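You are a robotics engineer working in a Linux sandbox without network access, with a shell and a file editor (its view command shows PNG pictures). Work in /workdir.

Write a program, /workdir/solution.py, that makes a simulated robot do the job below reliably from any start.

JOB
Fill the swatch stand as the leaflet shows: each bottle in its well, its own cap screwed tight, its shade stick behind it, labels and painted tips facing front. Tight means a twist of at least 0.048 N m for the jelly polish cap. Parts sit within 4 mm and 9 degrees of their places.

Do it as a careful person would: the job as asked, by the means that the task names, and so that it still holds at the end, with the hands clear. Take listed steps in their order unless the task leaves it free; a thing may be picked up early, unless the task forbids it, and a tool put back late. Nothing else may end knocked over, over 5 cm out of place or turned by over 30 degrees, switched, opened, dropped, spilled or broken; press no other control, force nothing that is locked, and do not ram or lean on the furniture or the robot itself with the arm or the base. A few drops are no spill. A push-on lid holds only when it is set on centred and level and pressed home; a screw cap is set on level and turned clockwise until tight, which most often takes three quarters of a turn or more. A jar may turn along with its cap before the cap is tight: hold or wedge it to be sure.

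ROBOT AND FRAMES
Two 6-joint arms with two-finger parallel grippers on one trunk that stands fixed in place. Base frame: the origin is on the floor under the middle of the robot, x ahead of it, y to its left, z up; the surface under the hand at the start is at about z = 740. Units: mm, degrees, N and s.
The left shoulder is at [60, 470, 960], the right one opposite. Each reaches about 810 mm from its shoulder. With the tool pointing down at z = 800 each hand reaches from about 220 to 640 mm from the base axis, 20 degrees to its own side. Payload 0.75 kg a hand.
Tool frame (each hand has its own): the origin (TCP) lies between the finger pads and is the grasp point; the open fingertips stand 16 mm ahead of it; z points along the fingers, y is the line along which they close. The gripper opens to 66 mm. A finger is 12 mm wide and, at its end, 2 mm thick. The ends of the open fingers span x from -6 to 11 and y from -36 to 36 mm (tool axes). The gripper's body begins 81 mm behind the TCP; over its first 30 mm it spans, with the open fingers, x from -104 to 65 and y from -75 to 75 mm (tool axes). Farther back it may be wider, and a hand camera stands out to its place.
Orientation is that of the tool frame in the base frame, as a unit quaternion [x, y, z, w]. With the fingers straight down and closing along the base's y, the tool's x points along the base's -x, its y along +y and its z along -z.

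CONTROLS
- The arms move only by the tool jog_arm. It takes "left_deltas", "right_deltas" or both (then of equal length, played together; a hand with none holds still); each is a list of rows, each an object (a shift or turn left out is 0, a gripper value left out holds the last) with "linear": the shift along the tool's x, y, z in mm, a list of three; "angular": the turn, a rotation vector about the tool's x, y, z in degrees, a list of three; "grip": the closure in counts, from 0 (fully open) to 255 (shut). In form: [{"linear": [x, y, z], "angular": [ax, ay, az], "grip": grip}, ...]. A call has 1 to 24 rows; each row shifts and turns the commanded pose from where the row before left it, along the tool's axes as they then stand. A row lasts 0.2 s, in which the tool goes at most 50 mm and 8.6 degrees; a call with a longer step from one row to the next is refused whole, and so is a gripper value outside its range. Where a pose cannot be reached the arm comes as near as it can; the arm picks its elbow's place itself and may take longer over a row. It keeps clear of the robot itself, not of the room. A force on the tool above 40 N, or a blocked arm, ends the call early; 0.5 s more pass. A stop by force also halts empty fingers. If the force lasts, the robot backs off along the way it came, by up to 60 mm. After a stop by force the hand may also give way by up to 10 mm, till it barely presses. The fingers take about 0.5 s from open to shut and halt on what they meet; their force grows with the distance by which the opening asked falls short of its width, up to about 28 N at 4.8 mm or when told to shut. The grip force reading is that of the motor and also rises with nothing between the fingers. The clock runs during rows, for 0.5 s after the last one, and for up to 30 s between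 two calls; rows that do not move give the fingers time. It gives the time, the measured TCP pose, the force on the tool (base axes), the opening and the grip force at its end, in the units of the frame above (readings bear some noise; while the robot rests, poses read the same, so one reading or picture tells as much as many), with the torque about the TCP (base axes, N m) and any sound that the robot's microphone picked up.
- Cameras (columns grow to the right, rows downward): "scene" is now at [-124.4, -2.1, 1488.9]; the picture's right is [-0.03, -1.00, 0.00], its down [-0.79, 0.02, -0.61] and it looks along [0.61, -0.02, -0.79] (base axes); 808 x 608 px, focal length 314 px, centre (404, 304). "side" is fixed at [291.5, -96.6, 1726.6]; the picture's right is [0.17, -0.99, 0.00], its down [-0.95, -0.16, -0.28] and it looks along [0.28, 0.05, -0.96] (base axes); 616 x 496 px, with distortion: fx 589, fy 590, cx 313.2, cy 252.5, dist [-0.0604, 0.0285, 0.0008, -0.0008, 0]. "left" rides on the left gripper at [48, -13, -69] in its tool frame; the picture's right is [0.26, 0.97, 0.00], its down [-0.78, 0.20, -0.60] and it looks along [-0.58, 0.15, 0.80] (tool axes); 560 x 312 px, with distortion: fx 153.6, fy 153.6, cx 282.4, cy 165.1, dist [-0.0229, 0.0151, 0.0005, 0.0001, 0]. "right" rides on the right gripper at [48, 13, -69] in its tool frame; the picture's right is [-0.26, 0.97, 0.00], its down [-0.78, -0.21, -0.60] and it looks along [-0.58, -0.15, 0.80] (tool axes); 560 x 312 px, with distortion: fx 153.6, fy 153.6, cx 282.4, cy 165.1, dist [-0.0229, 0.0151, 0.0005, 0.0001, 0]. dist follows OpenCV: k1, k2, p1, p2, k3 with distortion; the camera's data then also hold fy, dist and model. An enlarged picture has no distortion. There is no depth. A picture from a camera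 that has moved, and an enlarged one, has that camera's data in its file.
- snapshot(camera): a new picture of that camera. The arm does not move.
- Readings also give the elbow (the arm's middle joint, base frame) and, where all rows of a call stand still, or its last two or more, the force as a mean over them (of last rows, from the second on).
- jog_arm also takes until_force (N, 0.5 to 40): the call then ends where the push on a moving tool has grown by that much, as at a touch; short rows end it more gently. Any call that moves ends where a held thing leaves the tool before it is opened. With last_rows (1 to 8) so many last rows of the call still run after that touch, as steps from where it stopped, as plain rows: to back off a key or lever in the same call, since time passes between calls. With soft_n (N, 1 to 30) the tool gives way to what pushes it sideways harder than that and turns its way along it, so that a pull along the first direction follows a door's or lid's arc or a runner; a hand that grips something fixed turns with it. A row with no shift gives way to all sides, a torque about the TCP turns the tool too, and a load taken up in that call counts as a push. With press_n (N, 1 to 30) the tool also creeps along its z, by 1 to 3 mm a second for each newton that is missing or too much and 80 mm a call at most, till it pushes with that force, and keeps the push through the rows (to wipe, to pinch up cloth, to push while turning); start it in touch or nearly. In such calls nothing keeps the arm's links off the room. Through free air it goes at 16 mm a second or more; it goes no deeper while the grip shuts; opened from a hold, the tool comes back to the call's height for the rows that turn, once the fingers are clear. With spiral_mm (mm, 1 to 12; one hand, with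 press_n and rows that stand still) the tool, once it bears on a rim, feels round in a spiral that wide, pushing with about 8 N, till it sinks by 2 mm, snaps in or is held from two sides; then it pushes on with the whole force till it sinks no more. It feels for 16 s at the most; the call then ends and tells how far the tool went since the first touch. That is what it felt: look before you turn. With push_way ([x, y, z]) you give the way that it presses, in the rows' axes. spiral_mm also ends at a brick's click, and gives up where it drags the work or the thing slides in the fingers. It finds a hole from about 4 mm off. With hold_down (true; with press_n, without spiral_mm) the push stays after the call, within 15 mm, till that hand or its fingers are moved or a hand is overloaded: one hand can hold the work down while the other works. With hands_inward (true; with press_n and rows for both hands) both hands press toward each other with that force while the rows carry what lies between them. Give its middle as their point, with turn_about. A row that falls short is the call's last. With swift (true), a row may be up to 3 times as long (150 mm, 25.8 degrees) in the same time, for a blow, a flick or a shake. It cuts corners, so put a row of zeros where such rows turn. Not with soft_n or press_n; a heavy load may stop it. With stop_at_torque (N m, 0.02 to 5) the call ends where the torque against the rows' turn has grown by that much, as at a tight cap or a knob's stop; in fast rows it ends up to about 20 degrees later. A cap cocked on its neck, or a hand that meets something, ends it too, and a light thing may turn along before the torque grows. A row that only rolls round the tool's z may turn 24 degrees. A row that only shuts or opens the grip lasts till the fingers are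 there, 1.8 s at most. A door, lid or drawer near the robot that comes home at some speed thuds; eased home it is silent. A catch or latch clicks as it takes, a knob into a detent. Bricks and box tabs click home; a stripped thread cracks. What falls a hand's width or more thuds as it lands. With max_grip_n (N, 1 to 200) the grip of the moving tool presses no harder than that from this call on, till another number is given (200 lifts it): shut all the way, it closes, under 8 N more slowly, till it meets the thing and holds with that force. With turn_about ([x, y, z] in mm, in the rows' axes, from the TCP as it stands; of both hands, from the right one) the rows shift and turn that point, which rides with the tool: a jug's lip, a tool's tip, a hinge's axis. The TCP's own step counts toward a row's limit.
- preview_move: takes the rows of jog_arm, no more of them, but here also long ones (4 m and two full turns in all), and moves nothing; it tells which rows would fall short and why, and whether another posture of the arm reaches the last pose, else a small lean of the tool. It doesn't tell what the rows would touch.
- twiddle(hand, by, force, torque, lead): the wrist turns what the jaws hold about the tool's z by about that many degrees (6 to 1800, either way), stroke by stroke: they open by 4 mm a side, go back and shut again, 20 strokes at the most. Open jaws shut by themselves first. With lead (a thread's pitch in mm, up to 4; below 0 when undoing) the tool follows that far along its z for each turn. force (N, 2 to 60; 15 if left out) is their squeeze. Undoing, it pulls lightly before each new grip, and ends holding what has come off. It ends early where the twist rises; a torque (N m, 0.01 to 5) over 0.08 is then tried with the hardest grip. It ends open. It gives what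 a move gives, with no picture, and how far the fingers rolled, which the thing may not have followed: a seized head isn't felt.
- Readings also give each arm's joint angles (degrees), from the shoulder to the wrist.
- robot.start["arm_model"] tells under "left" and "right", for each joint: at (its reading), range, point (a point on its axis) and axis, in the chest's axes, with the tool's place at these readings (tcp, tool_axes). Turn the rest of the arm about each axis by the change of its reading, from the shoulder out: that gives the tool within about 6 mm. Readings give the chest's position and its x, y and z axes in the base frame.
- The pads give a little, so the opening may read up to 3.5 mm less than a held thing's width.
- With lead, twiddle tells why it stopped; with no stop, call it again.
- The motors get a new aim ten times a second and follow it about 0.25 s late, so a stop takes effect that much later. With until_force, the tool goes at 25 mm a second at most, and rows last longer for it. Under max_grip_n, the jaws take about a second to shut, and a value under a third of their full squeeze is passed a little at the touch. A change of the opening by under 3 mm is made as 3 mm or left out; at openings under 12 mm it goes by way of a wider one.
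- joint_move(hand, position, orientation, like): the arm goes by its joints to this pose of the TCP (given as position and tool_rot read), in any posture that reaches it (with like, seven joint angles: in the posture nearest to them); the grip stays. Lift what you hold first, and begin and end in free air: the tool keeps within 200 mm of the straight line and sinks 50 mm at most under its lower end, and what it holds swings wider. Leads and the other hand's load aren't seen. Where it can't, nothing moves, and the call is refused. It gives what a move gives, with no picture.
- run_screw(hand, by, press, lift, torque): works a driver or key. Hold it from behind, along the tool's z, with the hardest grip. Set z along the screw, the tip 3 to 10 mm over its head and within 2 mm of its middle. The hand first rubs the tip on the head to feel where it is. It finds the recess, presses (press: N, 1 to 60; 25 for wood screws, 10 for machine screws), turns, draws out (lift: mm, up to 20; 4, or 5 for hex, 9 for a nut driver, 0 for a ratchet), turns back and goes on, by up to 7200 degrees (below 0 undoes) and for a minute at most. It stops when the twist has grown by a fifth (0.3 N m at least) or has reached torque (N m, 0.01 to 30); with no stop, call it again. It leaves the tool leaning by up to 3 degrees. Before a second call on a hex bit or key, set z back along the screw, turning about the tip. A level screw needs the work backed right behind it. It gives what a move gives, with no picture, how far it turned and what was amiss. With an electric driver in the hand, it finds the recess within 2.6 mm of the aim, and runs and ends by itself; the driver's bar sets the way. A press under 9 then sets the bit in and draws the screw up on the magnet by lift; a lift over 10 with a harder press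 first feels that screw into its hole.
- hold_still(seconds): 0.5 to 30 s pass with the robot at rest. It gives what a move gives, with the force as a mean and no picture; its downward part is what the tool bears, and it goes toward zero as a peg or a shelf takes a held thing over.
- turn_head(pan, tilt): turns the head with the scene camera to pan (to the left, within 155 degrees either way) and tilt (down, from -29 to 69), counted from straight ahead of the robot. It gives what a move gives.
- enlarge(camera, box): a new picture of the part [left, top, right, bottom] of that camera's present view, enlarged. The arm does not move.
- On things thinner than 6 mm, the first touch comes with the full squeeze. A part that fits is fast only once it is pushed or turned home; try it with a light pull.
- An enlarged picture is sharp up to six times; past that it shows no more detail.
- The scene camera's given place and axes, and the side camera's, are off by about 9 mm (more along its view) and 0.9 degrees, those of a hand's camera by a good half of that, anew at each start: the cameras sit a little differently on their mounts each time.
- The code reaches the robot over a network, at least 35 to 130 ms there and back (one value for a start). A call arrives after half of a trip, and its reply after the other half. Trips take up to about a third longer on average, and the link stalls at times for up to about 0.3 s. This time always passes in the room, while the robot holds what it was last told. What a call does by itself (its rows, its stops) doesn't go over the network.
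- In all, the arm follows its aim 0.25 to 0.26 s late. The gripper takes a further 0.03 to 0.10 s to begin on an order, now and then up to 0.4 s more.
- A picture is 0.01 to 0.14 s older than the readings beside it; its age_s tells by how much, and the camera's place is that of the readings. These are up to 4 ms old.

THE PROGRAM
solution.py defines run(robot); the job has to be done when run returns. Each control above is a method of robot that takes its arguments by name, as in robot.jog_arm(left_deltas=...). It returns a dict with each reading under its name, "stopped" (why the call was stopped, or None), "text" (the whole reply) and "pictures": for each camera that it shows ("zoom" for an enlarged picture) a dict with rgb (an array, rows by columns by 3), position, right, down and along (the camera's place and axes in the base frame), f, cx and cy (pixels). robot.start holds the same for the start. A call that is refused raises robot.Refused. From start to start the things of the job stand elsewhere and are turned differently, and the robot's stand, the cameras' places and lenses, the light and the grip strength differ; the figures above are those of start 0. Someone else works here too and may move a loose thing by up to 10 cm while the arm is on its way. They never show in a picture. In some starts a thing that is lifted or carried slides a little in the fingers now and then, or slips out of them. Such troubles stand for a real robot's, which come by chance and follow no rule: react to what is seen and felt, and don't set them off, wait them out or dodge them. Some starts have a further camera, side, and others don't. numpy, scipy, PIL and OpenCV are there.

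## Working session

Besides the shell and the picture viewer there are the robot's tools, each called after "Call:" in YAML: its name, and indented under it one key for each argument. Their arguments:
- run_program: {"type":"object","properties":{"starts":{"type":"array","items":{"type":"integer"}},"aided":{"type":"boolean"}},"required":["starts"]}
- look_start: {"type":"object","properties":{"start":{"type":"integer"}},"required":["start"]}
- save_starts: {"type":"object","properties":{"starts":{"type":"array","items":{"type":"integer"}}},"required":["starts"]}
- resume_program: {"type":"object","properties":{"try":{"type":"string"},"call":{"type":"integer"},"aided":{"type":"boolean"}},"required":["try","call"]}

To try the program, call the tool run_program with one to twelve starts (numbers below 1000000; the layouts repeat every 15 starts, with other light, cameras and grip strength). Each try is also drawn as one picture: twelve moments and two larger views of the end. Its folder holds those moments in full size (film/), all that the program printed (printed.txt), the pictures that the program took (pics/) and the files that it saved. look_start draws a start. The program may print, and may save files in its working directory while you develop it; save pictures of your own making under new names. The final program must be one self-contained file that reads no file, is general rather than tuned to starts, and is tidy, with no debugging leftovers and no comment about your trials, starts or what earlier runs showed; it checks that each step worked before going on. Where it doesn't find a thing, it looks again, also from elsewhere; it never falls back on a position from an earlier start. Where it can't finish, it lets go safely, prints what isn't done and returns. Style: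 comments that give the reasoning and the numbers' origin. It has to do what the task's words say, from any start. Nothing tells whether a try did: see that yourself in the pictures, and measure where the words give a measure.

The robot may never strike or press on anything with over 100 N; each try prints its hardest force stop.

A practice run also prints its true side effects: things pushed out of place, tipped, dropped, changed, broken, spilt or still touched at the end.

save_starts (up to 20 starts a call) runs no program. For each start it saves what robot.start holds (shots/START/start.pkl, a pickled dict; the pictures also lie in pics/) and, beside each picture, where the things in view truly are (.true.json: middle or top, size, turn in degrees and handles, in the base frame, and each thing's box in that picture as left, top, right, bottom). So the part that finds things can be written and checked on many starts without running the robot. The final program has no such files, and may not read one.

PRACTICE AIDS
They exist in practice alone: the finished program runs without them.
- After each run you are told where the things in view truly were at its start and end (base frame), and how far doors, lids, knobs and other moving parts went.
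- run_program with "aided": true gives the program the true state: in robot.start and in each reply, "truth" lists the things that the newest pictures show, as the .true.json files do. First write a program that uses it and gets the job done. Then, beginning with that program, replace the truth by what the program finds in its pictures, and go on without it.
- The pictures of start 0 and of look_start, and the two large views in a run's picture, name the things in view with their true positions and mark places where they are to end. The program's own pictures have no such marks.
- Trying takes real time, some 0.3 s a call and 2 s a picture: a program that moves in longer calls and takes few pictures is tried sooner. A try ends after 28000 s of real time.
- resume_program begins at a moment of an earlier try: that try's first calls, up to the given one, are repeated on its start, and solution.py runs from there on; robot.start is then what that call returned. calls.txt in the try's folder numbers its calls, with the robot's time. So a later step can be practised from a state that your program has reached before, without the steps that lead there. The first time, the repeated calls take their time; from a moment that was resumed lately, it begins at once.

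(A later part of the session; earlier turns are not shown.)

```bash
cd /workdir; cat src/c_vision.py src/d_arm.py
```

```text
# --------------------------------------------------------------------------------------
# Seeing: the outlines of the solids are laid onto the edges in a picture
# --------------------------------------------------------------------------------------
def camera_pose(picture):
    u, _, v = np.linalg.svd(np.array([picture['right'], picture['down'], picture['along']]).T)
    return pose(u @ v, picture['position'])


def enlarge(robot, camera, point, focal):
    """An enlarged picture of about that focal length round a point in the camera's frame."""
    whole = robot.start['pictures'][camera]
    size = np.array(whole['rgb'].shape[1::-1])
    span = size / np.clip(focal / whole['f'], 1, 6)
    middle = whole['f'] * point[:2] / max(point[2], 1) + (whole['cx'], whole['cy'])
    corner = np.clip(middle - span / 2, 0, size - span)
    corners = [int(value) for value in (*corner, *(corner + span))]
    return robot.enlarge(camera=camera, box=corners)['pictures']['zoom']


class View:
    """An enlarged picture (these have no distortion) and its camera's pose. grey is the colour
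    of the bare table in this camera, by which its cast and brightness are evened out."""
    TABLE_GREY = 150

    def __init__(self, picture, frame, grey=TABLE_GREY, arm=None):
        self.image = (picture['rgb'] * (self.TABLE_GREY / grey)).astype(np.float32)
        self.size = np.array(self.image.shape[1::-1])
        self.focal = picture['f']
        self.centre = np.array([picture['cx'], picture['cy']]) - 0.5    # pixel middles
        self.pose, self.arm = frame, arm

    @property
    def pixels(self):
        return np.dstack(np.meshgrid(*map(np.arange, self.size)))

    @cached_property
    def colours(self):
        """For each pixel its chroma and its shade: 0 for grey and white, -1 for other colours."""
        smooth = cv2.GaussianBlur(self.image, (0, 0), 0.8)
        grey = smooth.mean(2)
        chroma = np.linalg.norm(smooth - grey[..., None], axis=2)
        hues = smooth @ HUES.T.astype(np.float32)
        plain = chroma < np.maximum(0.15 * grey, 11)        # what the cast and the grain make
        return chroma, np.select([plain, hues.max(2) > 0.9 * chroma], [0, hues.argmax(2)], -1)

    def cover(self, solids):
        """Which pixels lie within the outlines of (solid, pose) pairs."""
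        mask = np.zeros(self.image.shape[:2], np.uint8)
        for solid, frame in solids:
            corners = self.project(apply(frame, solid.corners))[0].clip(-9999, 9999)
            cv2.fillConvexPoly(mask, cv2.convexHull(corners.round().astype(np.int32)), 1)
        return mask > 0

    def project(self, points):
        """Pixels and depths of points."""
        local = (points - self.pose[:3, 3]) @ self.pose[:3, :3]
        depth = np.maximum(local[..., 2], 1e-3)
        return self.centre + self.focal * local[..., :2] / depth[..., None], depth

    def shows(self, points, border=4):
        pixels, depth = self.project(points)
        return ((pixels > border) & (pixels < self.size - 1 - border)).all(-1) & (depth > 20)

    def on_level(self, pixels, z):
        """The points at height z that these pixels show."""
        flat = (pixels - self.centre) / self.focal
        rays = np.concatenate([flat, np.ones_like(flat[..., :1])], -1) @ self.pose[:3, :3].T
        return self.pose[:3, 3] + rays * (z - self.pose[2, 3]) / rays[..., 2:]

    def sample(self, pixels, image=None):
        image = self.image if image is None else image
        grid = pixels.reshape(len(pixels), -1, 2).astype(np.float32)
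        values = cv2.remap(image, grid, None, cv2.INTER_LINEAR, borderMode=cv2.BORDER_REPLICATE)
        return values.reshape(pixels.shape[:-1] + image.shape[2:])

    def normals(self, marks):
        """Pixels of outline marks, and the outward unit normals there."""
        pixels = self.project(marks[:, 0])[0]
        along = unit(self.project(marks[:, 0] + 0.05 * marks[:, 1])[0] - pixels)
        outward = self.project(marks[:, 0] + 0.05 * marks[:, 2])[0] - pixels
        normals = along[:, ::-1] * (1, -1)
        return pixels, normals * np.sign((normals * outward).sum(1, keepdims=True))

    def edges(self, marks, radius):
        """For each mark the nearest fitting edge within radius pixels: pixel, normal, weight."""
        pixels, normals = self.normals(marks)
        across = np.arange(-radius - 3, radius + 3.1, 0.5)
        lines = pixels[:, None] + across[:, None] * normals[:, None]
        aside = 1.5 * normals[:, None, ::-1] * (1, -1)
        profile = sum(self.sample(lines + k * aside) for k in (-1, 0, 1)) / 3
        slope = 2 * gaussian_filter1d(profile, 1.6, axis=1, order=1)
        step = marks[:, 3:]
        strength = np.where(step.any(2), (slope * step).sum(2).clip(0), np.linalg.norm(slope, axis=2))
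        peaks = (strength >= np.roll(strength, 1, 1)) & (strength > np.roll(strength, -1, 1))
        merit = (np.sqrt(strength) * np.exp(-0.5 * (across / radius) ** 2)
                 * (peaks & (abs(across) <= radius)))
        best, rows = merit.argmax(1).clip(1, len(across) - 2), np.arange(len(marks))
        before, peak, after = (strength[rows, best + k] for k in (-1, 0, 1))
        vertex = (0.5 * (before - after) / np.minimum(before - 2 * peak + after, -1e-6)).clip(-1, 1)
        # The grain makes slopes of about one grey level a pixel; ten are a clear edge.
        weights = ((peak - 1.5) / 10).clip(0, 1) * (merit.max(1) > 0)
        return pixels + (across[best] + vertex / 2)[:, None] * normals, normals, weights

    def evidence(self, marks, points, blur):
        """How well the marks lie on edges (0 to 1), for many sets of their points."""
        pixels, steps = self.project(points)[0], marks[:, 3]
        left, top = low = (pixels.min((0, 1)) - 4 * blur).clip(0, self.size - 8).astype(int)
        right, bottom = (pixels.max((0, 1)) + 4 * blur).clip(low + 8, self.size).astype(int)
        smooth = cv2.GaussianBlur(self.image[top:bottom, left:right], (0, 0), blur)
        normals, fit = self.normals(marks)[1], np.zeros(points.shape[:2])
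        for step in np.unique(steps, axis=0):
            chosen = (steps == step).all(1)
            channel = smooth @ (step if step.any() else unit(LIGHTER)).astype(np.float32)
            across, down = (cv2.Sobel(channel, -1, *order, scale=blur / 8) for order in ((1, 0), (0, 1)))
            slopes = np.dstack([across, down]) / np.sqrt(across ** 2 + down ** 2 + 9)[..., None]
            slope = np.einsum('smk,mk->sm', self.sample(pixels[:, chosen] - low, slopes), normals[chosen])
            fit[:, chosen] = slope.clip(0) ** 2 if step.any() else 0.6 * slope ** 2
        return fit * ((pixels > 0) & (pixels < self.size)).all(-1)


def moved(frame, marks):
    """Outline marks after a motion."""
    result = marks.copy()
    result[:, :3] = marks[:, :3] @ frame[:3, :3].T
    result[:, 0] += frame[:3, 3]
    return result


def hidden(eye, points, screens):
    """Which points are hidden from eye by any of the (solid, pose) pairs."""
    result = np.zeros(len(points), bool)
    middles = np.array([apply(frame, solid.middle) - eye for solid, frame in screens]).reshape(-1, 3)
    asides = (middles ** 2).sum(1)[:, None] - (middles @ unit(points - eye).T) ** 2
    for (solid, frame), aside in zip(screens, asides):
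        near = aside < solid.radius ** 2
        if near.any():
            back = inverse(frame)
            result[near] |= solid.hides(apply(back, eye), apply(back, points[near]))
    return result


def visible_marks(view, solids, frame, screens, alike=False):
    """The outline marks that a view shows of solids at a pose. Between solids that are alike
    in colour there is no edge."""
    eye = apply(inverse(frame), view.pose[:3, 3])
    marks = [solid.outline(eye) for solid in solids]
    if alike:
        marks = [m[~np.any([other.hides(eye, m[:, 0], 9 if (other.step == solid.step).all() else 1)
                            for other in solids], 0)] for solid, m in zip(solids, marks)]
    marks = moved(frame, np.concatenate(marks))
    marks = marks[view.shows(marks[:, 0])]
    return marks[~hidden(view.pose[:3, 3], marks[:, 0], screens)]


def pixel_rates(view, points, normals, pivot):
    """How fast points move along the normals in the picture as a twist about pivot grows."""
    pixels, depth = view.project(points)
    outward = ((pixels - view.centre) * normals).sum(1)
    rates = np.c_[view.focal * normals, -outward] / depth[:, None] @ view.pose[:3, :3].T
    return np.c_[np.cross(points - pivot, rates) * RAD, rates]


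def rough_twist(sights, pivot, doubt):
    """Find the twist that lays marks on edges by drawing many and breeding from the best."""
    random = np.random.default_rng(0)
    sights = [(view, marks[random.permutation(len(marks))[:200]]) for view, marks in sights]
    rates = [pixel_rates(view, marks[:, 0], view.normals(marks)[1], pivot) for view, marks in sights]
    stiffness, best, scatter = np.linalg.inv(doubt), np.zeros((1, 6)), doubt
    for stage in range(7):
        widths = [math.sqrt(np.median((rate @ scatter * rate).sum(1))) for rate in rates]
        if max(widths) < 1.5:
            break
        count = int(np.clip(150 * max(widths), 400, 800 if stage else 3000))
        twists = best[random.integers(len(best), size=count)]
        twists[len(best):] += random.multivariate_normal(
            np.zeros(6), scatter / (4 if stage else 1), count - len(best))
        turns = Rotation.from_rotvec(-twists[:, :3] * RAD).as_matrix()
        fits = [view.evidence(marks, (marks[:, 0] - pivot) @ turns + pivot + twists[:, None, 3:],
                              np.clip(width / 3, 1, 7))
                for (view, marks), width in zip(sights, widths)]
        merit = 100 * np.hstack(fits).mean(1) - 0.5 * (twists @ stiffness * twists).sum(1)
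        best = twists[np.argsort(-merit)[:30]]
        scatter = np.cov(best.T) + doubt / 2000
    return best[0]


def align(sights_at, pivot, doubt):
    """Move a model onto the edges in one or more views.

    sights_at(motion) lists (view, visible marks) of the model after that motion; doubt is the
    covariance of its twist about pivot. Gives the twist, its new covariance and the share of
    the marks that then lie on edges.
    """
    def sights(twist):
        return [(v, m) for v, m in sights_at(motion(twist, pivot)) if len(m) >= 6]

    first, stiffness = sights(np.zeros(6)), np.linalg.inv(doubt)
    if not first:
        return np.zeros(6), doubt, 0.0
    twist = rough_twist(first, pivot, doubt)
    for radius in (5, 3, 2):
        back = inverse(motion(twist, pivot))
        matches = [(v, apply(back, m[:, 0]), *v.edges(m, radius)) for v, m in sights(twist)]
        if not matches:
            return np.zeros(6), doubt, 0.0
        clarity = np.concatenate([match[4] for match in matches])
        for _ in range(4):
            rates, misses = [], []
            for view, points, found, normals, _ in matches:
                points = apply(motion(twist, pivot), points)
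                rates.append(pixel_rates(view, points, normals, pivot + twist[3:]))
                misses.append(((found - view.project(points)[0]) * normals).sum(1))
            rates, misses = np.vstack(rates), np.concatenate(misses)
            # Cauchy weights shut out false edges; neighbouring marks share their errors, so
            # each counts as good to one pixel only.
            weights = clarity / (1 + (4 * misses / radius) ** 2)
            covariance = np.linalg.inv(rates.T * weights @ rates + stiffness)
            twist = twist + covariance @ (rates.T @ (weights * misses) - stiffness @ twist)
    return twist, covariance, float(np.mean((clarity > 0.1) & (abs(misses) < 1.2)))


# --------------------------------------------------------------------------------------
# The arm
# --------------------------------------------------------------------------------------
UPPER_ARM, ELBOW_BEND = math.hypot(60, 300), math.atan2(60, 300)
FOREARM, HAND = 300.0, 199.8        # link lengths, as in robot.start['arm_model']
# Joint ranges, a little inside of the told ones. The elbow stays off 11, where the arm is
# stretched, and the wrist's bend off zero, where its two rolls flip. A degree counts the more
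# the farther it moves the hand.
LOWEST = np.array([-171, -100, 18, -171, 14, -171])
HIGHEST = np.array([171, 69, 174, 171, 120, 171])
WEIGHTS = np.array([2.5, 2.5, 0.7, 1, 1, 1])


class Trouble(Exception):
    """A step did not work out."""


def shoulder_of(side):
    return np.array([60, side * 470, 960])


def chain(side, joints):
    """Tool pose in the base frame, and a point and the axis of each joint."""
    steps = ((-side * Z, shoulder_of(side)), (Y, (0, 0, 0)), (Y, (60, 0, 300)),
             (-side * Z, (0, 0, FOREARM)), (Y, (0, 0, 0)), (-side * Z, (0, 0, 0)))
    frame, points, axes = np.eye(4), [], []
    for (axis, offset), angle in zip(steps, joints):
        frame = frame @ pose(turn(axis * angle), offset)
        points.append(frame[:3, 3])
        axes.append(frame[:3, :3] @ axis)
    return frame @ shift(HAND * Z), np.array(points), np.array(axes)


def joints_of(side, tool):
    """The joint angles for tool poses in the base frame; out of reach, the arm is stretched."""
    x, y, z = np.moveaxis(tool[..., :3, 3] - HAND * tool[..., :3, 2] - shoulder_of(side), -1, 0)
    span = np.sqrt(x * x + y * y + z * z).clip(50, UPPER_ARM + FOREARM - 0.01)
    waist = np.arctan2(y, x)
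    upper = np.arctan2(np.hypot(x, y), z) - np.arccos((UPPER_ARM ** 2 + span ** 2 - FOREARM ** 2) / (2 * UPPER_ARM * span))
    fore = upper + np.arccos((span ** 2 - UPPER_ARM ** 2 - FOREARM ** 2) / (2 * UPPER_ARM * FOREARM))
    # The tool's x and z axes as seen from the forearm give the wrist's three angles.
    ahead, aside, up = np.moveaxis(tool[..., :3, :3], (-2, -1), (0, 1))
    ahead, aside = np.cos(waist) * ahead + np.sin(waist) * aside, np.cos(waist) * aside - np.sin(waist) * ahead
    across, along = np.cos(fore) * ahead - np.sin(fore) * up, np.sin(fore) * ahead + np.cos(fore) * up
    return np.stack([-side * waist, upper - ELBOW_BEND, fore - upper + ELBOW_BEND,
                     -side * np.arctan2(aside[2], across[2]), np.arccos(along[2].clip(-1, 1)),
                     -side * np.arctan2(along[1], -along[0])], -1) / RAD


def eased(count):
    """Shares of a way that start and stop gently."""
    shares = np.arange(1, count + 1) / count
    return shares ** 2 * (3 - 2 * shares)


class Arm:
    """One arm, whose poses are given in the kit's frame.

    Two faults are learnt as it works. The readings are off, which a Kalman filter on the hand
    camera's pictures puts down to the base's place, a bias of each joint and a small local
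    rest. And each joint comes to rest short of its command, by one lag on the way up and
    another on the way down, so the commands are sent ahead by these.
    """
    LOCAL_DOUBT = spread(0.25, 0.9)
    USUAL_LAGS = {1: np.array([-0.1, -0.4, -0.5, -0.1, -0.2, -0.3]),
                  -1: np.array([0.1, 1.3, 0.3, 0.4, 0.4, 0.3])}

    def __init__(self, robot, hand):
        self.robot, self.hand, self.side = robot, hand, 1 if hand == 'left' else -1
        self.read(robot.start)
        self.aim = self.reading                 # the commanded pose, in the base frame
        self.lags = {way: lag.copy() for way, lag in self.USUAL_LAGS.items()}
        self.base, self.bias, self.local = np.eye(4), np.zeros(6), np.zeros(6)
        self.doubt = np.zeros((18, 18))         # of base, bias and local rest
        self.doubt[:6, :6] = spread((0.2, 0.2, 1), 15)
        self.doubt[6:12, 6:12] = np.diag(np.array([0.3, 1, 1.2, 3, 2, 2.5]) ** 2)
        self.doubt[12:, 12:] = self.LOCAL_DOUBT
        self.told_mount = inverse(self.reading) @ camera_pose(robot.start['pictures'][hand])
        self.mount = self.told_mount            # the camera's true pose in the tool's frame
        self.grey = View.TABLE_GREY
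        self.parked = joints_of(self.side, hand_pose((300, self.side * 400, 1000)))
        self.load = None

    def read(self, reply):
        self.reading = pose(Rotation.from_quat(reply[self.hand + '_tool_rot']).as_matrix(),
                            reply[self.hand + '_position'])
        self.joints = joints_of(self.side, self.reading)
        self.opening = reply[self.hand + '_gripper_width']
        self.reply = reply

    def tool_at(self, joints):
        tool = self.base @ chain(self.side, joints + self.bias)[0]
        return motion(self.local, tool[:3, 3]) @ tool

    @property
    def tool(self):
        return self.tool_at(self.joints)

    def joints_for(self, tool):
        plain = pose(turn(-self.local[:3])) @ tool
        plain[..., :3, 3] = tool[..., :3, 3] - self.local[3:]
        return joints_of(self.side, inverse(self.base) @ plain) - self.bias

    def reserve(self, tool):
        """How far all joints stay within their ranges at tool poses."""
        joints = self.joints_for(tool)
        return (WEIGHTS * np.minimum(joints - LOWEST, HIGHEST - joints)).min(-1)

    # ---- learning where the hand truly is
    def rates(self, pivot):
        """The hand's twist about pivot for a unit change of each of the 18 unknowns."""
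        _, points, axes = chain(self.side, self.joints + self.bias)
        points, axes = apply(self.base, points), axes @ self.base[:3, :3].T
        return np.hstack([repivot(np.zeros(3), pivot), np.c_[axes, np.cross(axes, pivot - points) * RAD].T,
                          repivot(self.tool[:3, 3], pivot)])

    def hand_doubt(self, pivot):
        rates = self.rates(pivot)
        return rates @ self.doubt @ rates.T

    def learn(self, twist, pivot, doubt_after):
        """Take in that the hand is off by twist, with the doubt that is left about that."""
        before = self.hand_doubt(pivot)
        gain = self.doubt @ self.rates(pivot).T @ np.linalg.inv(before)
        change = gain @ twist
        self.doubt -= gain @ (before - doubt_after) @ gain.T
        self.base = motion(change[:6], np.zeros(3)) @ self.base
        self.bias, self.local = self.bias + change[6:12], self.local + change[12:]

    def forget(self, kept):
        """The local rest fades as the arm moves on."""
        self.local = self.local * kept
        self.doubt[12:] *= kept
        self.doubt[:, 12:] *= kept
        self.doubt[12:, 12:] += (1 - kept ** 2) * self.LOCAL_DOUBT

    # ---- moving
    def rows_to(self, aim):
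        """Rows that take the command to aim, within a row's limits of 50 mm and 8.6 degrees."""
        twist, rows = twist_between(self.aim, aim), []
        count = math.ceil(max(np.linalg.norm(twist[:3]) / 8, np.linalg.norm(twist[3:]) / 48, 1e-6))
        for k in range(count):
            goal = between(self.aim, aim, 1 / (count - k))
            step, self.aim = inverse(self.aim) @ goal, goal
            rows.append({'linear': step[:3, 3].tolist(), 'angular': turn_of(step).tolist()})
        return rows

    def jog(self, rows, **options):
        before = self.joints
        for first in range(0, len(rows), 24):
            reply = self.robot.jog_arm(**{self.hand + '_deltas': rows[first:first + 24]}, **options)
            self.read(reply)
            if reply['stopped']:
                self.aim = self.reading
                raise Trouble(f'the {self.hand} arm was stopped: {reply["stopped"]}')
        self.forget(math.exp(-0.01 - np.linalg.norm(self.joints - before) / 60))

    def follow(self, path, free=True):
        """Go through joint angles, a row for each. Only in free air do the lags show."""
        lag = (self.lags[1] + self.lags[-1]) / 2
        ways, rows, before = np.zeros(6), [], self.joints
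        smallest = np.array([0.03, 0.03, 0.06, 0.2, 0.1, 0.3])     # about 0.3 mm at the fingers
        for k, joints in enumerate(path):
            ahead = path[min(k + 2, len(path) - 1)] - before
            ways = np.where(abs(ahead) > smallest, np.sign(ahead), ways)
            lag = np.select([ways > 0, ways < 0], [self.lags[1], self.lags[-1]], lag)
            rows += self.rows_to(chain(self.side, joints - lag)[0])
            before = joints
        self.jog(rows + [{}])
        if free:
            for way in (1, -1):
                self.lags[way] += 0.6 * (ways == way) * (self.joints - path[-1]).clip(-1.5, 1.5)
            # A drift beyond what friction explains means that the command is not where it is
            # thought to be, as after a stop.
            drift = sum(self.lags[way] - self.USUAL_LAGS[way] for way in (1, -1)) / 2
            excess = drift - drift.clip(-0.8, 0.8)
            if excess.any():
                self.aim = chain(self.side, joints_of(self.side, self.aim) + excess)[0]
                self.lags = {way: lag - excess for way, lag in self.lags.items()}

    def swing(self, *stops):
        """Go from one set of joint angles to the next, at up to 150 mm and 35 degrees a second."""
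        path = [self.joints]
        for joints in stops:
            start = path[-1]
            distance = np.linalg.norm(twist_between(self.tool_at(start), self.tool_at(joints))[3:])
            count = 2 + int(max(distance / 20, abs(joints - start).max() / 4.5))
            path += [start + share * (joints - start) for share in eased(count)]
        self.follow(path[1:])

    def line(self, tool, stride=6.0, free=True):
        """Go straight to a pose, by about stride mm a row."""
        start = self.tool
        twist = twist_between(start, tool)
        count = 2 + int(max(np.linalg.norm(twist[3:]) / stride, np.linalg.norm(twist[:3]) / 4))
        self.follow([self.joints_for(between(start, tool, share)) for share in eased(count)], free)

    def settle(self, tool, point=(0, 0, 0), tolerance=0.6, tries=6):
        """Correct till a point of the hand is within tolerance sideways (thrice that in height)."""
        for _ in range(tries):
            miss = twist_between(self.tool, tool, point)
            askew = np.linalg.norm(miss[:3]) > 0.8
            if not askew and np.linalg.norm(miss[3:] * (1, 1, 1 / 3)) < tolerance:
                break
            self.line(tool if askew else shift(miss[3:]) @ self.tool)

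    def open_to(self, width):
        if abs(width - self.opening) > 2:
            self.jog([{'grip': round(255 * (1 - min(width, 66) / 66))}])

    def shut(self, force):
        self.jog([{'grip': 255}], max_grip_n=force)
```

```bash
cd /workdir; cat src/e_world.py src/f_plan.py
```

```text
# --------------------------------------------------------------------------------------
# What the robot knows of the table, and how it looks at it
# --------------------------------------------------------------------------------------
FLIP = pose(turn(180 * Z))
KIT_SEEN = 0.4      # the least share of the kit's outline on edges with which a fit is trusted
FOUND, GOOD, SURE = 0.35, 0.65, 0.85    # merits with which a part counts as found, and so on
CLOSE = 230         # the focal length at which a hand's camera shows a whole part and the stand
# Doubts of a part's place in the hand: just taken, from one look to the next, and after a slide.
# The pads leave it freest to turn about the line along which they close.
TAKEN, CREEP = spread((1.5, 3, 1.5), (1.5, 1, 1.5)), spread((0.25, 0.4, 0.25), 0.15)
SLID = spread((2, 7, 2), (3, 0.7, 3))
INK = 0.15          # strokes at least this deep are print


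class World:
    def __init__(self, robot):
        self.robot = robot
        self.arms = [Arm(robot, 'left'), Arm(robot, 'right')]
        self.parts = [kind(shade) for kind in (Bottle, Cap, Stick) for shade in range(6)]
        self.head = None                # the scene camera's pose
        self.grey = View.TABLE_GREY     # and the table's colour in it
        self.clutter = []

    def obstacles(self, *without):
        """(solid, pose) of the furniture and of the parts that are not in a hand."""
        return [(solid, HERE) for solid in FURNITURE] + [
            (solid, part.place) for part in self.parts for solid in part.solids
            if part.place is not None and not part.holder and part not in without]

    def fences(self):
        """(solid, pose) of what else the hands have to keep off."""
        return [(solid, HERE) for solid in self.clutter + [LEAFLET]] + [(PLATFORM, self.arms[0].base)]

    def screens(self, view, *without):
        """(solid, pose) of all that may be in a view's way."""
        screens = self.obstacles(*without)
        for arm in self.arms:
            screens += finger_solids(arm.tool, arm.opening, FINGER_ENDS, FINGER_ROOTS)
            if arm is not view.arm:
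                screens += [(solid, arm.tool) for solid in PALM]
            if arm.load and arm.load not in without:
                screens += [(solid, arm.load.pose) for solid in arm.load.solids]
        return screens

    # ---- the kit
    def locate_camera(self, view, pivot, doubt):
        """The twist by which a view's camera is off, from the kit's edges; see align."""
        screens, guess = self.screens(view), view.pose

        def sights_at(kit_motion):
            view.pose = inverse(kit_motion) @ guess
            marks = visible_marks(view, LANDMARKS, HERE, screens)
            view.pose = guess
            return [(view, moved(kit_motion, marks))]

        twist, doubt_after, view.share = align(sights_at, pivot, doubt)
        return twist_between(HERE, inverse(motion(twist, pivot)), pivot), doubt_after

    def hand_view(self, arm, point=None, focal=0):
        """Look with a hand's camera, and learn from the kit's edges where the hand is."""
        local = Z if point is None else apply(inverse(arm.tool @ arm.mount), point)
        picture = enlarge(self.robot, arm.hand, local, focal)
        arm.joints = joints_of(arm.side, camera_pose(picture) @ inverse(arm.told_mount))
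        view, pivot = View(picture, arm.tool @ arm.mount, arm.grey, arm), arm.tool[:3, 3]
        twist, doubt = self.locate_camera(view, pivot, arm.hand_doubt(pivot))
        if view.share > KIT_SEEN:
            arm.learn(twist, pivot, doubt)
            view.pose = arm.tool @ arm.mount
        return view

    def scene_view(self, point, focal):
        picture = enlarge(self.robot, 'scene', apply(inverse(self.head), point), focal)
        return View(picture, self.head, self.grey)

    def find_kit(self):
        """Find the kit anywhere on the table before the robot, and set the frames by it."""
        picture = enlarge(self.robot, 'scene', Z, 600)
        told = camera_pose(picture)
        view = View(picture, above(told, TABLE_Z - 740), self.grey)     # the table is at about 740
        marks = visible_marks(view, FURNITURE[1:], shift(550 * X), [])[::3]
        places, best = grid(np.arange(380, 720, 6), np.arange(-260, 260, 6), [0]), (0, None)
        for yaw in range(-30, 31, 2):
            turned = moved(pose(turn(yaw * Z)) @ shift(-550 * X), marks)
            fits = view.evidence(moved(shift(550 * X), turned), turned[:, 0] + places[:, None], 2.5).mean(1)
            if fits.max() > best[0]:
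                best = fits.max(), pose(turn(yaw * Z), places[fits.argmax()])
        view.pose = inverse(best[1]) @ view.pose
        # The camera's told pose is off by about 9 mm and 0.9 degrees.
        lever = repivot(view.pose[:3, 3], 0 * Z)
        twist, _ = self.locate_camera(view, 0 * Z, lever @ spread(0.7, 8) @ lever.T + spread((0.1, 0.1, 1), 4))
        if view.share < 0.6:
            raise Trouble('the kit is not in sight')
        view.pose = motion(twist, 0 * Z) @ view.pose
        if self.head is None:
            kit = told @ inverse(view.pose)
            change = inverse(pose(turn(turn_of(kit) * Z), kit[:3, 3]))      # the kit is level
            bare = view.project(grid(range(-200, -110, 10), range(-200, 200, 10), [TABLE_Z]))[0]
            self.grey = np.median(view.sample(bare), 0)
        else:       # the robot stands fixed, so it is the kit that has slid
            slide = view.pose @ inverse(self.head)
            change = pose(turn(turn_of(slide) * Z), slide[:3, 3] * (1, 1, 0))
            change = change if np.linalg.norm(twist_between(HERE, change) * (5, 5, 5, 1, 1, 1)) > 6 else HERE
        self.head = view.pose
        for arm in self.arms:
            arm.base = change @ arm.base
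            arm.doubt[:6, :6] += spread((0, 0, 0.3), (2, 2, 0))
        self.find_clutter(View(picture, self.head, self.grey))

    def find_clutter(self, view):
        """Fence in the big coloured things beside the kit. On the side that faces the camera,
        which is the kit's side, their outline in the picture is their outline on the table."""
        ground = view.on_level(view.pixels, TABLE_Z)
        beside = (abs(ground[..., 1]) > 312) | (ground[..., 0] < -97)
        near = (abs(ground[..., 1]) < 560) & (ground[..., 0] > -260) & (ground[..., 0] < 150)
        coloured = ((view.colours[1] != 0) & beside & near).astype(np.uint8)
        coloured = cv2.morphologyEx(coloured, cv2.MORPH_OPEN, np.ones((17, 17)))    # 27 mm: no part
        count, labels = cv2.connectedComponents(coloured)
        self.clutter = []
        for label in range(1, count):
            outline = cv2.convexHull(ground[labels == label][:, :2].astype(np.float32))
            outline = cv2.approxPolyDP(outline, 2, True)[:, 0]
            self.clutter.append(Solid([(x, y, z) for x, y in outline for z in (TABLE_Z, 60)], spacing=6))

    def calibrate_camera(self, arm):
        """Find the camera's true place on the hand from the fingers' outlines at three openings,
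        and the table's colour. The hand must be over the bare table."""
        shots, told = [], []
        for width in (20, 40, 66):
            arm.open_to(width)
            picture = enlarge(self.robot, arm.hand, apply(inverse(arm.mount), 5 * Z), 340)
            told.append(twist_between(arm.told_mount, inverse(arm.reading) @ camera_pose(picture)))
            shots.append((View(picture, arm.mount), arm.opening))
        arm.told_mount = motion(np.mean(told, 0), arm.told_mount[:3, 3]) @ arm.told_mount
        arm.grey = np.percentile(picture['rgb'].reshape(-1, 3), 75, axis=0)

        def sights_at(error):
            sights = []
            for view, opening in shots:
                marks = np.concatenate([visible_marks(view, [solid], frame, [])
                                        for solid, frame in finger_solids(error, opening, FINGER_ENDS)])
                sights.append((view, marks[apply(inverse(error), marks[:, 0])[:, 2] > -19]))
            return sights

        pivot = arm.mount[:3, 3]
        twist, _, share = align(sights_at, pivot, spread(1.0, (4, 4, 8), arm.mount[:3, :3]))
        if share > 0.7:
            arm.mount = inverse(motion(twist, pivot)) @ arm.mount
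        return share > 0.7

    # ---- the parts
    def fit(self, part, view, guess, pivot, doubt):
        """Refine a guess of a part's pose, whose twist about pivot has that covariance.
        Gives the pose, the doubt that is left and the share of the outline that was found."""
        screens = self.screens(view, part)
        twist, doubt, share = align(
            lambda error: [(view, visible_marks(view, part.solids, error @ guess, screens, True))], pivot, doubt)
        return motion(twist, pivot) @ guess, doubt, share

    def fit_at_rest(self, part, view, guess, slack=1.0):
        """Refine a guess of the pose of a part that stands in a seat or rests on a level top."""
        if any(np.linalg.norm((seat - guess)[:3, 3]) < 4 for seat in part.seats):
            pivot, doubt = guess[:3, 3], spread((1, 2, 3), (0.8, 0.8, 0.5))     # a seat's play
        else:
            lean = 0.5 if guess[2, 2] > 0.9 else 2
            pivot, doubt = apply(guess, part.painted), spread((lean, lean, 7), (3, 3, 0.6))
        doubt = doubt * slack ** 2 + (view.arm.hand_doubt(pivot) if view.arm else 0)
        found, _, share = self.fit(part, view, guess, pivot, doubt)
        return found, share

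    def number(self, part, view, frame):
        """The brightness at the points of a part's number, or None where that isn't in sight."""
        points, eye = apply(frame, part.printed[0]), view.pose[:3, 3]
        if (unit(eye - points[0]) @ frame[:3, :3] @ part.printed[1] < 0.3 or not view.shows(points).all()
                or hidden(eye, points, self.screens(view, part)).mean() > 0.3):
            return None
        return view.sample(view.project(points)[0]).mean(1)

    def ink(self, part, view, frame):
        """How deep the strokes are where a part's number should be (0 to 1), or None."""
        values = self.number(part, view, frame)
        if values is None:
            return None
        picture = values.reshape(len(np.unique(part.printed[0][:, 1])), -1)
        paper = cv2.morphologyEx(picture, cv2.MORPH_CLOSE, np.ones((7, 7)))
        return float(np.percentile(1 - picture / np.maximum(paper, 1), 85))

    def right_way_round(self, part, view, frame):
        """A bottle has the same outline from behind: turn its pose round if the label says so."""
        if isinstance(part, Bottle):
            front, back = self.ink(part, view, frame), self.ink(part, view, frame @ FLIP)
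            if front is not None and front < INK or back is not None and back > INK:
                return frame @ FLIP
        return frame

    def paint(self, part, view):
        """Where a view has a part's colour, leaving out the other parts that are known."""
        chroma, shades = view.colours
        mask = shades == part.shade
        if part.shade == 2:     # the navy stand has the hue of Ice, but less chroma
            mask &= (chroma > 24) | ~view.cover([(STAND, HERE)])
        alike = [(solid, other.pose) for other in self.parts for solid in other.solids
                 if other is not part and other.place is not None and other.shade == part.shade]
        return (mask & ~view.cover(alike)).astype(np.float32)

    def rims(self, part, view, frame, screens):
        """Pixels 1.3 mm inside and outside of the outline of a part's painted solids."""
        marks = visible_marks(view, part.painted_solids, frame, screens, True)
        pixels, normals = view.normals(marks)
        offsets = normals * 1.3 * view.focal / view.project(marks[:, :1])[1]
        return pixels - offsets, pixels + offsets

    def merit(self, part, view, mask, frame, share=1.0):
        """How sure it is (0 to 1) that a part is at a pose where that share of its outline is seen."""
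        inside = self.rims(part, view, frame, self.screens(view, part))[0]
        if len(inside) < 25 or not view.shows(apply(frame, part.painted), 20):
            return 0.0
        # Grey is everywhere, so for a white part the outline counts twice.
        merit = share ** (1 if part.shade else 2) * view.sample(inside, mask).mean()
        if isinstance(part, Stick) or (isinstance(part, Cap) and not part.shade):
            inks = [ink for turned in (HERE, FLIP) if (ink := self.ink(part, view, frame @ turned)) is not None]
            merit *= 0.4 if inks and max(inks) < INK else 1
        return merit

    def unlike_surroundings(self, part, view, scale):
        """How far (0 to 1) each pixel stands out from the bare table, mat or block that it is on."""
        grey, result = view.image.mean(2), np.zeros(view.image.shape[:2], np.float32)
        taken = view.cover(self.screens(view, part)[len(FURNITURE):] + [(solid, HERE) for solid in self.clutter])
        taken |= view.on_level(view.pixels, TABLE_Z)[..., 0] > LEAFLET.corners[:, 0].min()
        for solid in FURNITURE[::-1]:
            region = view.cover([(solid, HERE)]) | (solid is TABLE)
            bare = cv2.erode((region & ~taken).astype(np.float32), np.ones((int(5 * scale),) * 2))
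            usual, share = (cv2.blur(image, (int(70 * scale),) * 2) for image in (grey * bare, bare))
            usual /= share + 1e-6
            # On a dark top white is lighter; on a light one its shaded side is darker.
            result += bare * (np.where(usual > 110, abs(grey - usual), grey - usual) / 20).clip(0, 1)
            taken |= region
        return result

    def guesses(self, part, view, mask, rests):
        """The likeliest poses of a part in these rests under the blobs of its colour."""
        scale = view.focal / np.linalg.norm(view.pose[:3, 3] - view.on_level(view.size / 2, MAT_Z))
        if not part.shade:
            mask = mask * self.unlike_surroundings(part, view, scale)
        blobs = cv2.GaussianBlur(mask, (0, 0), 5 * scale) - cv2.blur(mask, (int(60 * scale),) * 2)
        peaks = np.argwhere((blobs > 0.15) & (blobs == cv2.dilate(blobs, np.ones((int(14 * scale),) * 2))))
        nudges = grid(range(-8, 9, 2), range(-8, 9, 2), [0])[:, None, :2] * scale
        fences, guesses = self.clutter + [LEAFLET], []
        for pixel, rest, level in product(peaks[np.argsort(-blobs[tuple(peaks.T)])][:10, ::-1],
                                          rests, (TABLE_Z, MAT_Z, 0, RACK_Z)):
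            height = apply(part.resting(rest, part.painted, Z, level), part.painted)[2]
            over = view.on_level(pixel, height)
            if level_at(over) != level or min(fence.distance(over) for fence in fences) < -5:
                continue
            tried = []
            for yaw in range(0, 180 if rest[2, 2] > 0.9 else 360, 15):
                frame = part.resting(turn(yaw * Z) @ rest, part.painted, over, level)
                inside, outside = self.rims(part, view, frame, [])
                if len(inside) >= 25:
                    fits = (view.sample(inside + nudges, mask) - view.sample(outside + nudges, mask)).mean(1)
                    nudge = view.on_level(pixel + nudges[fits.argmax(), 0], height) - over
                    tried.append((fits.max(), shift(nudge) @ frame))
            guesses += sorted(tried, key=lambda guess: -guess[0])[:3]
        return [frame for fit, frame in sorted(guesses, key=lambda guess: -guess[0])[:12] if fit > 0.15]

    def search(self, part, views, rests=None, least=FOUND):
        """Look for a part where it last was and in its seats or, given rests, anywhere in the views."""
        best = least, None
        for view in views:
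            mask = self.paint(part, view)
            if rests:
                guesses = self.guesses(part, view, mask, rests)
            else:
                guesses = [] if part.place is None else [part.place]
                guesses += [seat for seat in part.seats if not any(other.is_at(seat) for other in self.parts)]
            for guess in guesses:
                if best[0] < SURE and self.merit(part, view, mask, guess) > FOUND:
                    found, share = self.fit_at_rest(part, view, guess)
                    merit = self.merit(part, view, mask, found, share)
                    if merit > best[0]:
                        best = merit, self.right_way_round(part, view, found)
        return best

    def find(self, parts, views):
        """Find parts in views, trying the likelier things first. White comes last, since it is
        told from its surroundings only once the rest is known."""
        merits = dict.fromkeys(sorted(parts, key=lambda part: not part.shade), FOUND)
        for rests in (None, slice(1), slice(1, None)):
            for part in [part for part, merit in merits.items() if merit < GOOD]:
                merit, place = self.search(part, views, rests and part.rests[rests], merits[part])
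                if place is not None or not rests:
                    merits[part], part.place = merit + 0.05, place
        return merits

    def survey(self):
        """Find the kit and all loose parts with the head's camera; the arms must be parked.
        What is not on the mat or near it is looked for all round it."""
        self.find_kit()
        views, wanted = [], [part for part in self.parts if not part.holder]
        for places in (grid([20], (220, 0, -240), [0]), grid((-170, 20), (420, 150, -150, -420), [0])):
            for place in places:
                view = self.scene_view(place, 1600)
                twist, _ = self.locate_camera(view, place, spread(0.1, 0.7))
                if view.share > KIT_SEEN:
                    view.pose = motion(twist, place) @ view.pose
                views.append(view)
            self.find(wanted, views)
            wanted = [part for part in wanted if part.place is None]
            if not wanted:
                break

    def watch(self, part, arm, slack=1.0):
        """Look at a part at rest with a hand's camera, and correct its place."""
        view = self.hand_view(arm, apply(part.place, part.painted), CLOSE)
        found, share = self.fit_at_rest(part, view, part.place, slack)
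        if self.merit(part, view, self.paint(part, view), found, share) < FOUND:
            raise Trouble(f'{part.name} is not where it was thought to be')
        part.place = self.right_way_round(part, view, found)
        return view

    def watch_load(self, arm):
        """Look at what a hand holds, and correct its place in the hand. Earlier looks count on,
        since they may have shown what is now hidden, unless a slide fits clearly better."""
        part = arm.load
        view = self.hand_view(arm, apply(part.pose, part.painted * 0.3), CLOSE)
        axes = np.kron(np.eye(2), arm.tool[:3, :3])
        best = (0, None, None)
        for doubt, handicap in ((part.doubt + CREEP, 1), (SLID, 0.88), (9 * SLID, 0.8)):
            if best[0] < 0.8 * handicap:
                found, doubt, share = self.fit(part, view, part.pose, apply(arm.tool, PINCH), axes @ doubt @ axes.T)
                best = max(best, (share * handicap, found, doubt), key=lambda fit: fit[0])
        if best[0] < FOUND:
            raise Trouble(f'{part.name} does not show in the {arm.hand} hand')
        part.place, part.doubt = inverse(arm.tool) @ best[1], axes.T @ best[2] @ axes
        return view


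# --------------------------------------------------------------------------------------
# Planning: which arm takes a part, how, and where it is handed on
# --------------------------------------------------------------------------------------
SLACK = 13          # how much wider than a part the fingers open
LEG = 4             # the cost of one more carry
HAND_CORNERS = np.vstack([apply(frame, solid.corners) for solid, frame in hand_solids(HERE, 30)])


def gap(movers, fixed, least=25):
    """The least distance between two lists of (solid, pose); below zero where they overlap."""
    middles = np.array([apply(frame, solid.middle) for solid, frame in fixed])
    radii = np.array([solid.radius for solid, _ in fixed])
    for solid, frame in movers:
        apart = np.linalg.norm(middles - apply(frame, solid.middle), axis=1) - radii - solid.radius
        for k in np.flatnonzero(apart < least):
            other, relative = fixed[k][0], inverse(fixed[k][1]) @ frame
            distance = other.distance(apply(relative, solid.points)).min()
            if distance < least + 20:       # else no edge of the other can come nearer
                least = min(least, distance, solid.distance(apply(inverse(relative), other.points)).min())
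    return least


def penalty(value, good, least):
    """A cost that grows as a value falls from good to least, and has no end below that."""
    return np.where(value < least, np.inf, 3 * (np.maximum(good - value, 0) / (good - least)) ** 2)


def next_step(world, part, regrip=False):
    """The first step of the cheapest way to bring a part to its goal.

    Neither arm reaches all wells, and a turned part can't go in as it is taken, so a way may lead
    over stages. Each step is (arm, the part's pose, the grasp, its width). It costs the more the
    nearer the arm comes to its joints' limits and the hand to other things; the latter is slow to
    work out, so that is done only along the way that looks best. With regrip, a part that is
    held must first be put down.
    """
    arms, holder = world.arms, part.holder
    places = [(part.goal, 0)] + part.stages(world.arms[0].base[1, 3])
    grasps = list(part.grasps)
    if holder:
        grasps.append((inverse(part.place), holder.opening, 0, part.final_grip and not regrip))
    else:
        places.append((part.place, np.inf))
    frames = np.array([place for place, _ in places])[:, None] @ np.array(part.spins)
    tools = frames[:, :, None] @ np.array([grasp[0] for grasp in grasps])
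    place_costs, grasp_costs = np.array([cost for _, cost in places]), np.array([grasp[2] for grasp in grasps])
    reserves = np.array([arm.reserve(tools) for arm in arms])       # arm, place, spin, grasp
    costs = penalty(reserves, 16, 0)
    if holder:      # the grip as it has come out may go a little beyond the joints' reserve
        costs[..., -1] = 2 * penalty(reserves[..., -1], 16, -2)
        grasp_costs[-1] = np.inf
    costs[:, (tools[..., 2, :3] @ HAND_CORNERS.T).min(-1) + tools[..., 2, 3] < TABLE_Z] = np.inf
    costs[:, 0, :, [not grasp[3] for grasp in grasps]] = np.inf
    others, checked = world.obstacles(part) + world.fences(), {}

    def crowding(place, spin, grasp):
        room = gap(hand_solids(tools[place, spin, grasp], grasps[grasp][1] + SLACK), others)
        if 0 < place_costs[place] + bool(place) < np.inf:       # a stage has to be free
            room = min(room, gap([(solid, frames[place, spin]) for solid in part.solids], others[2:]) - 3)
        return penalty(room, 10, -1 if holder and grasp == len(grasps) - 1 else 1)

    while True:
        least, values = costs.min(2), np.r_[0, np.full(len(places) - 1, np.inf)]
        for _ in range(3):
            setting = least + (values + place_costs)[:, None]
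            taking = least + (setting.min(1) + grasp_costs + LEG)[:, None]
            values[1:] = taking.min((0, 2))[1:]
        steps, place = [], len(places) - 1
        while place and len(steps) < 8:
            if holder and not steps:
                arm, grasp = arms.index(holder), len(grasps) - 1
            else:
                arm, grasp = np.unravel_index(taking[:, place].argmin(), taking[:, place].shape)
                steps.append((arm, place, grasp))
            place = setting[arm, :, grasp].argmin()
            steps.append((arm, place, grasp))
            if setting[arm, place, grasp] == np.inf or least[steps[0]] == np.inf:
                raise Trouble(f'there is no way to bring {part.name} to its place')
        steps = [(arm, (place, costs[arm, place, :, grasp].argmin(), grasp)) for arm, place, grasp in steps]
        fresh = {step for _, step in steps} - checked.keys()
        if not fresh:
            arm, (place, spin, grasp) = steps[0]
            return arms[arm], frames[place, spin], grasps[grasp], place == 0
        for step in fresh:
            checked[step] = crowding(*step)
            costs[(slice(None), *step)] += checked[step]
```

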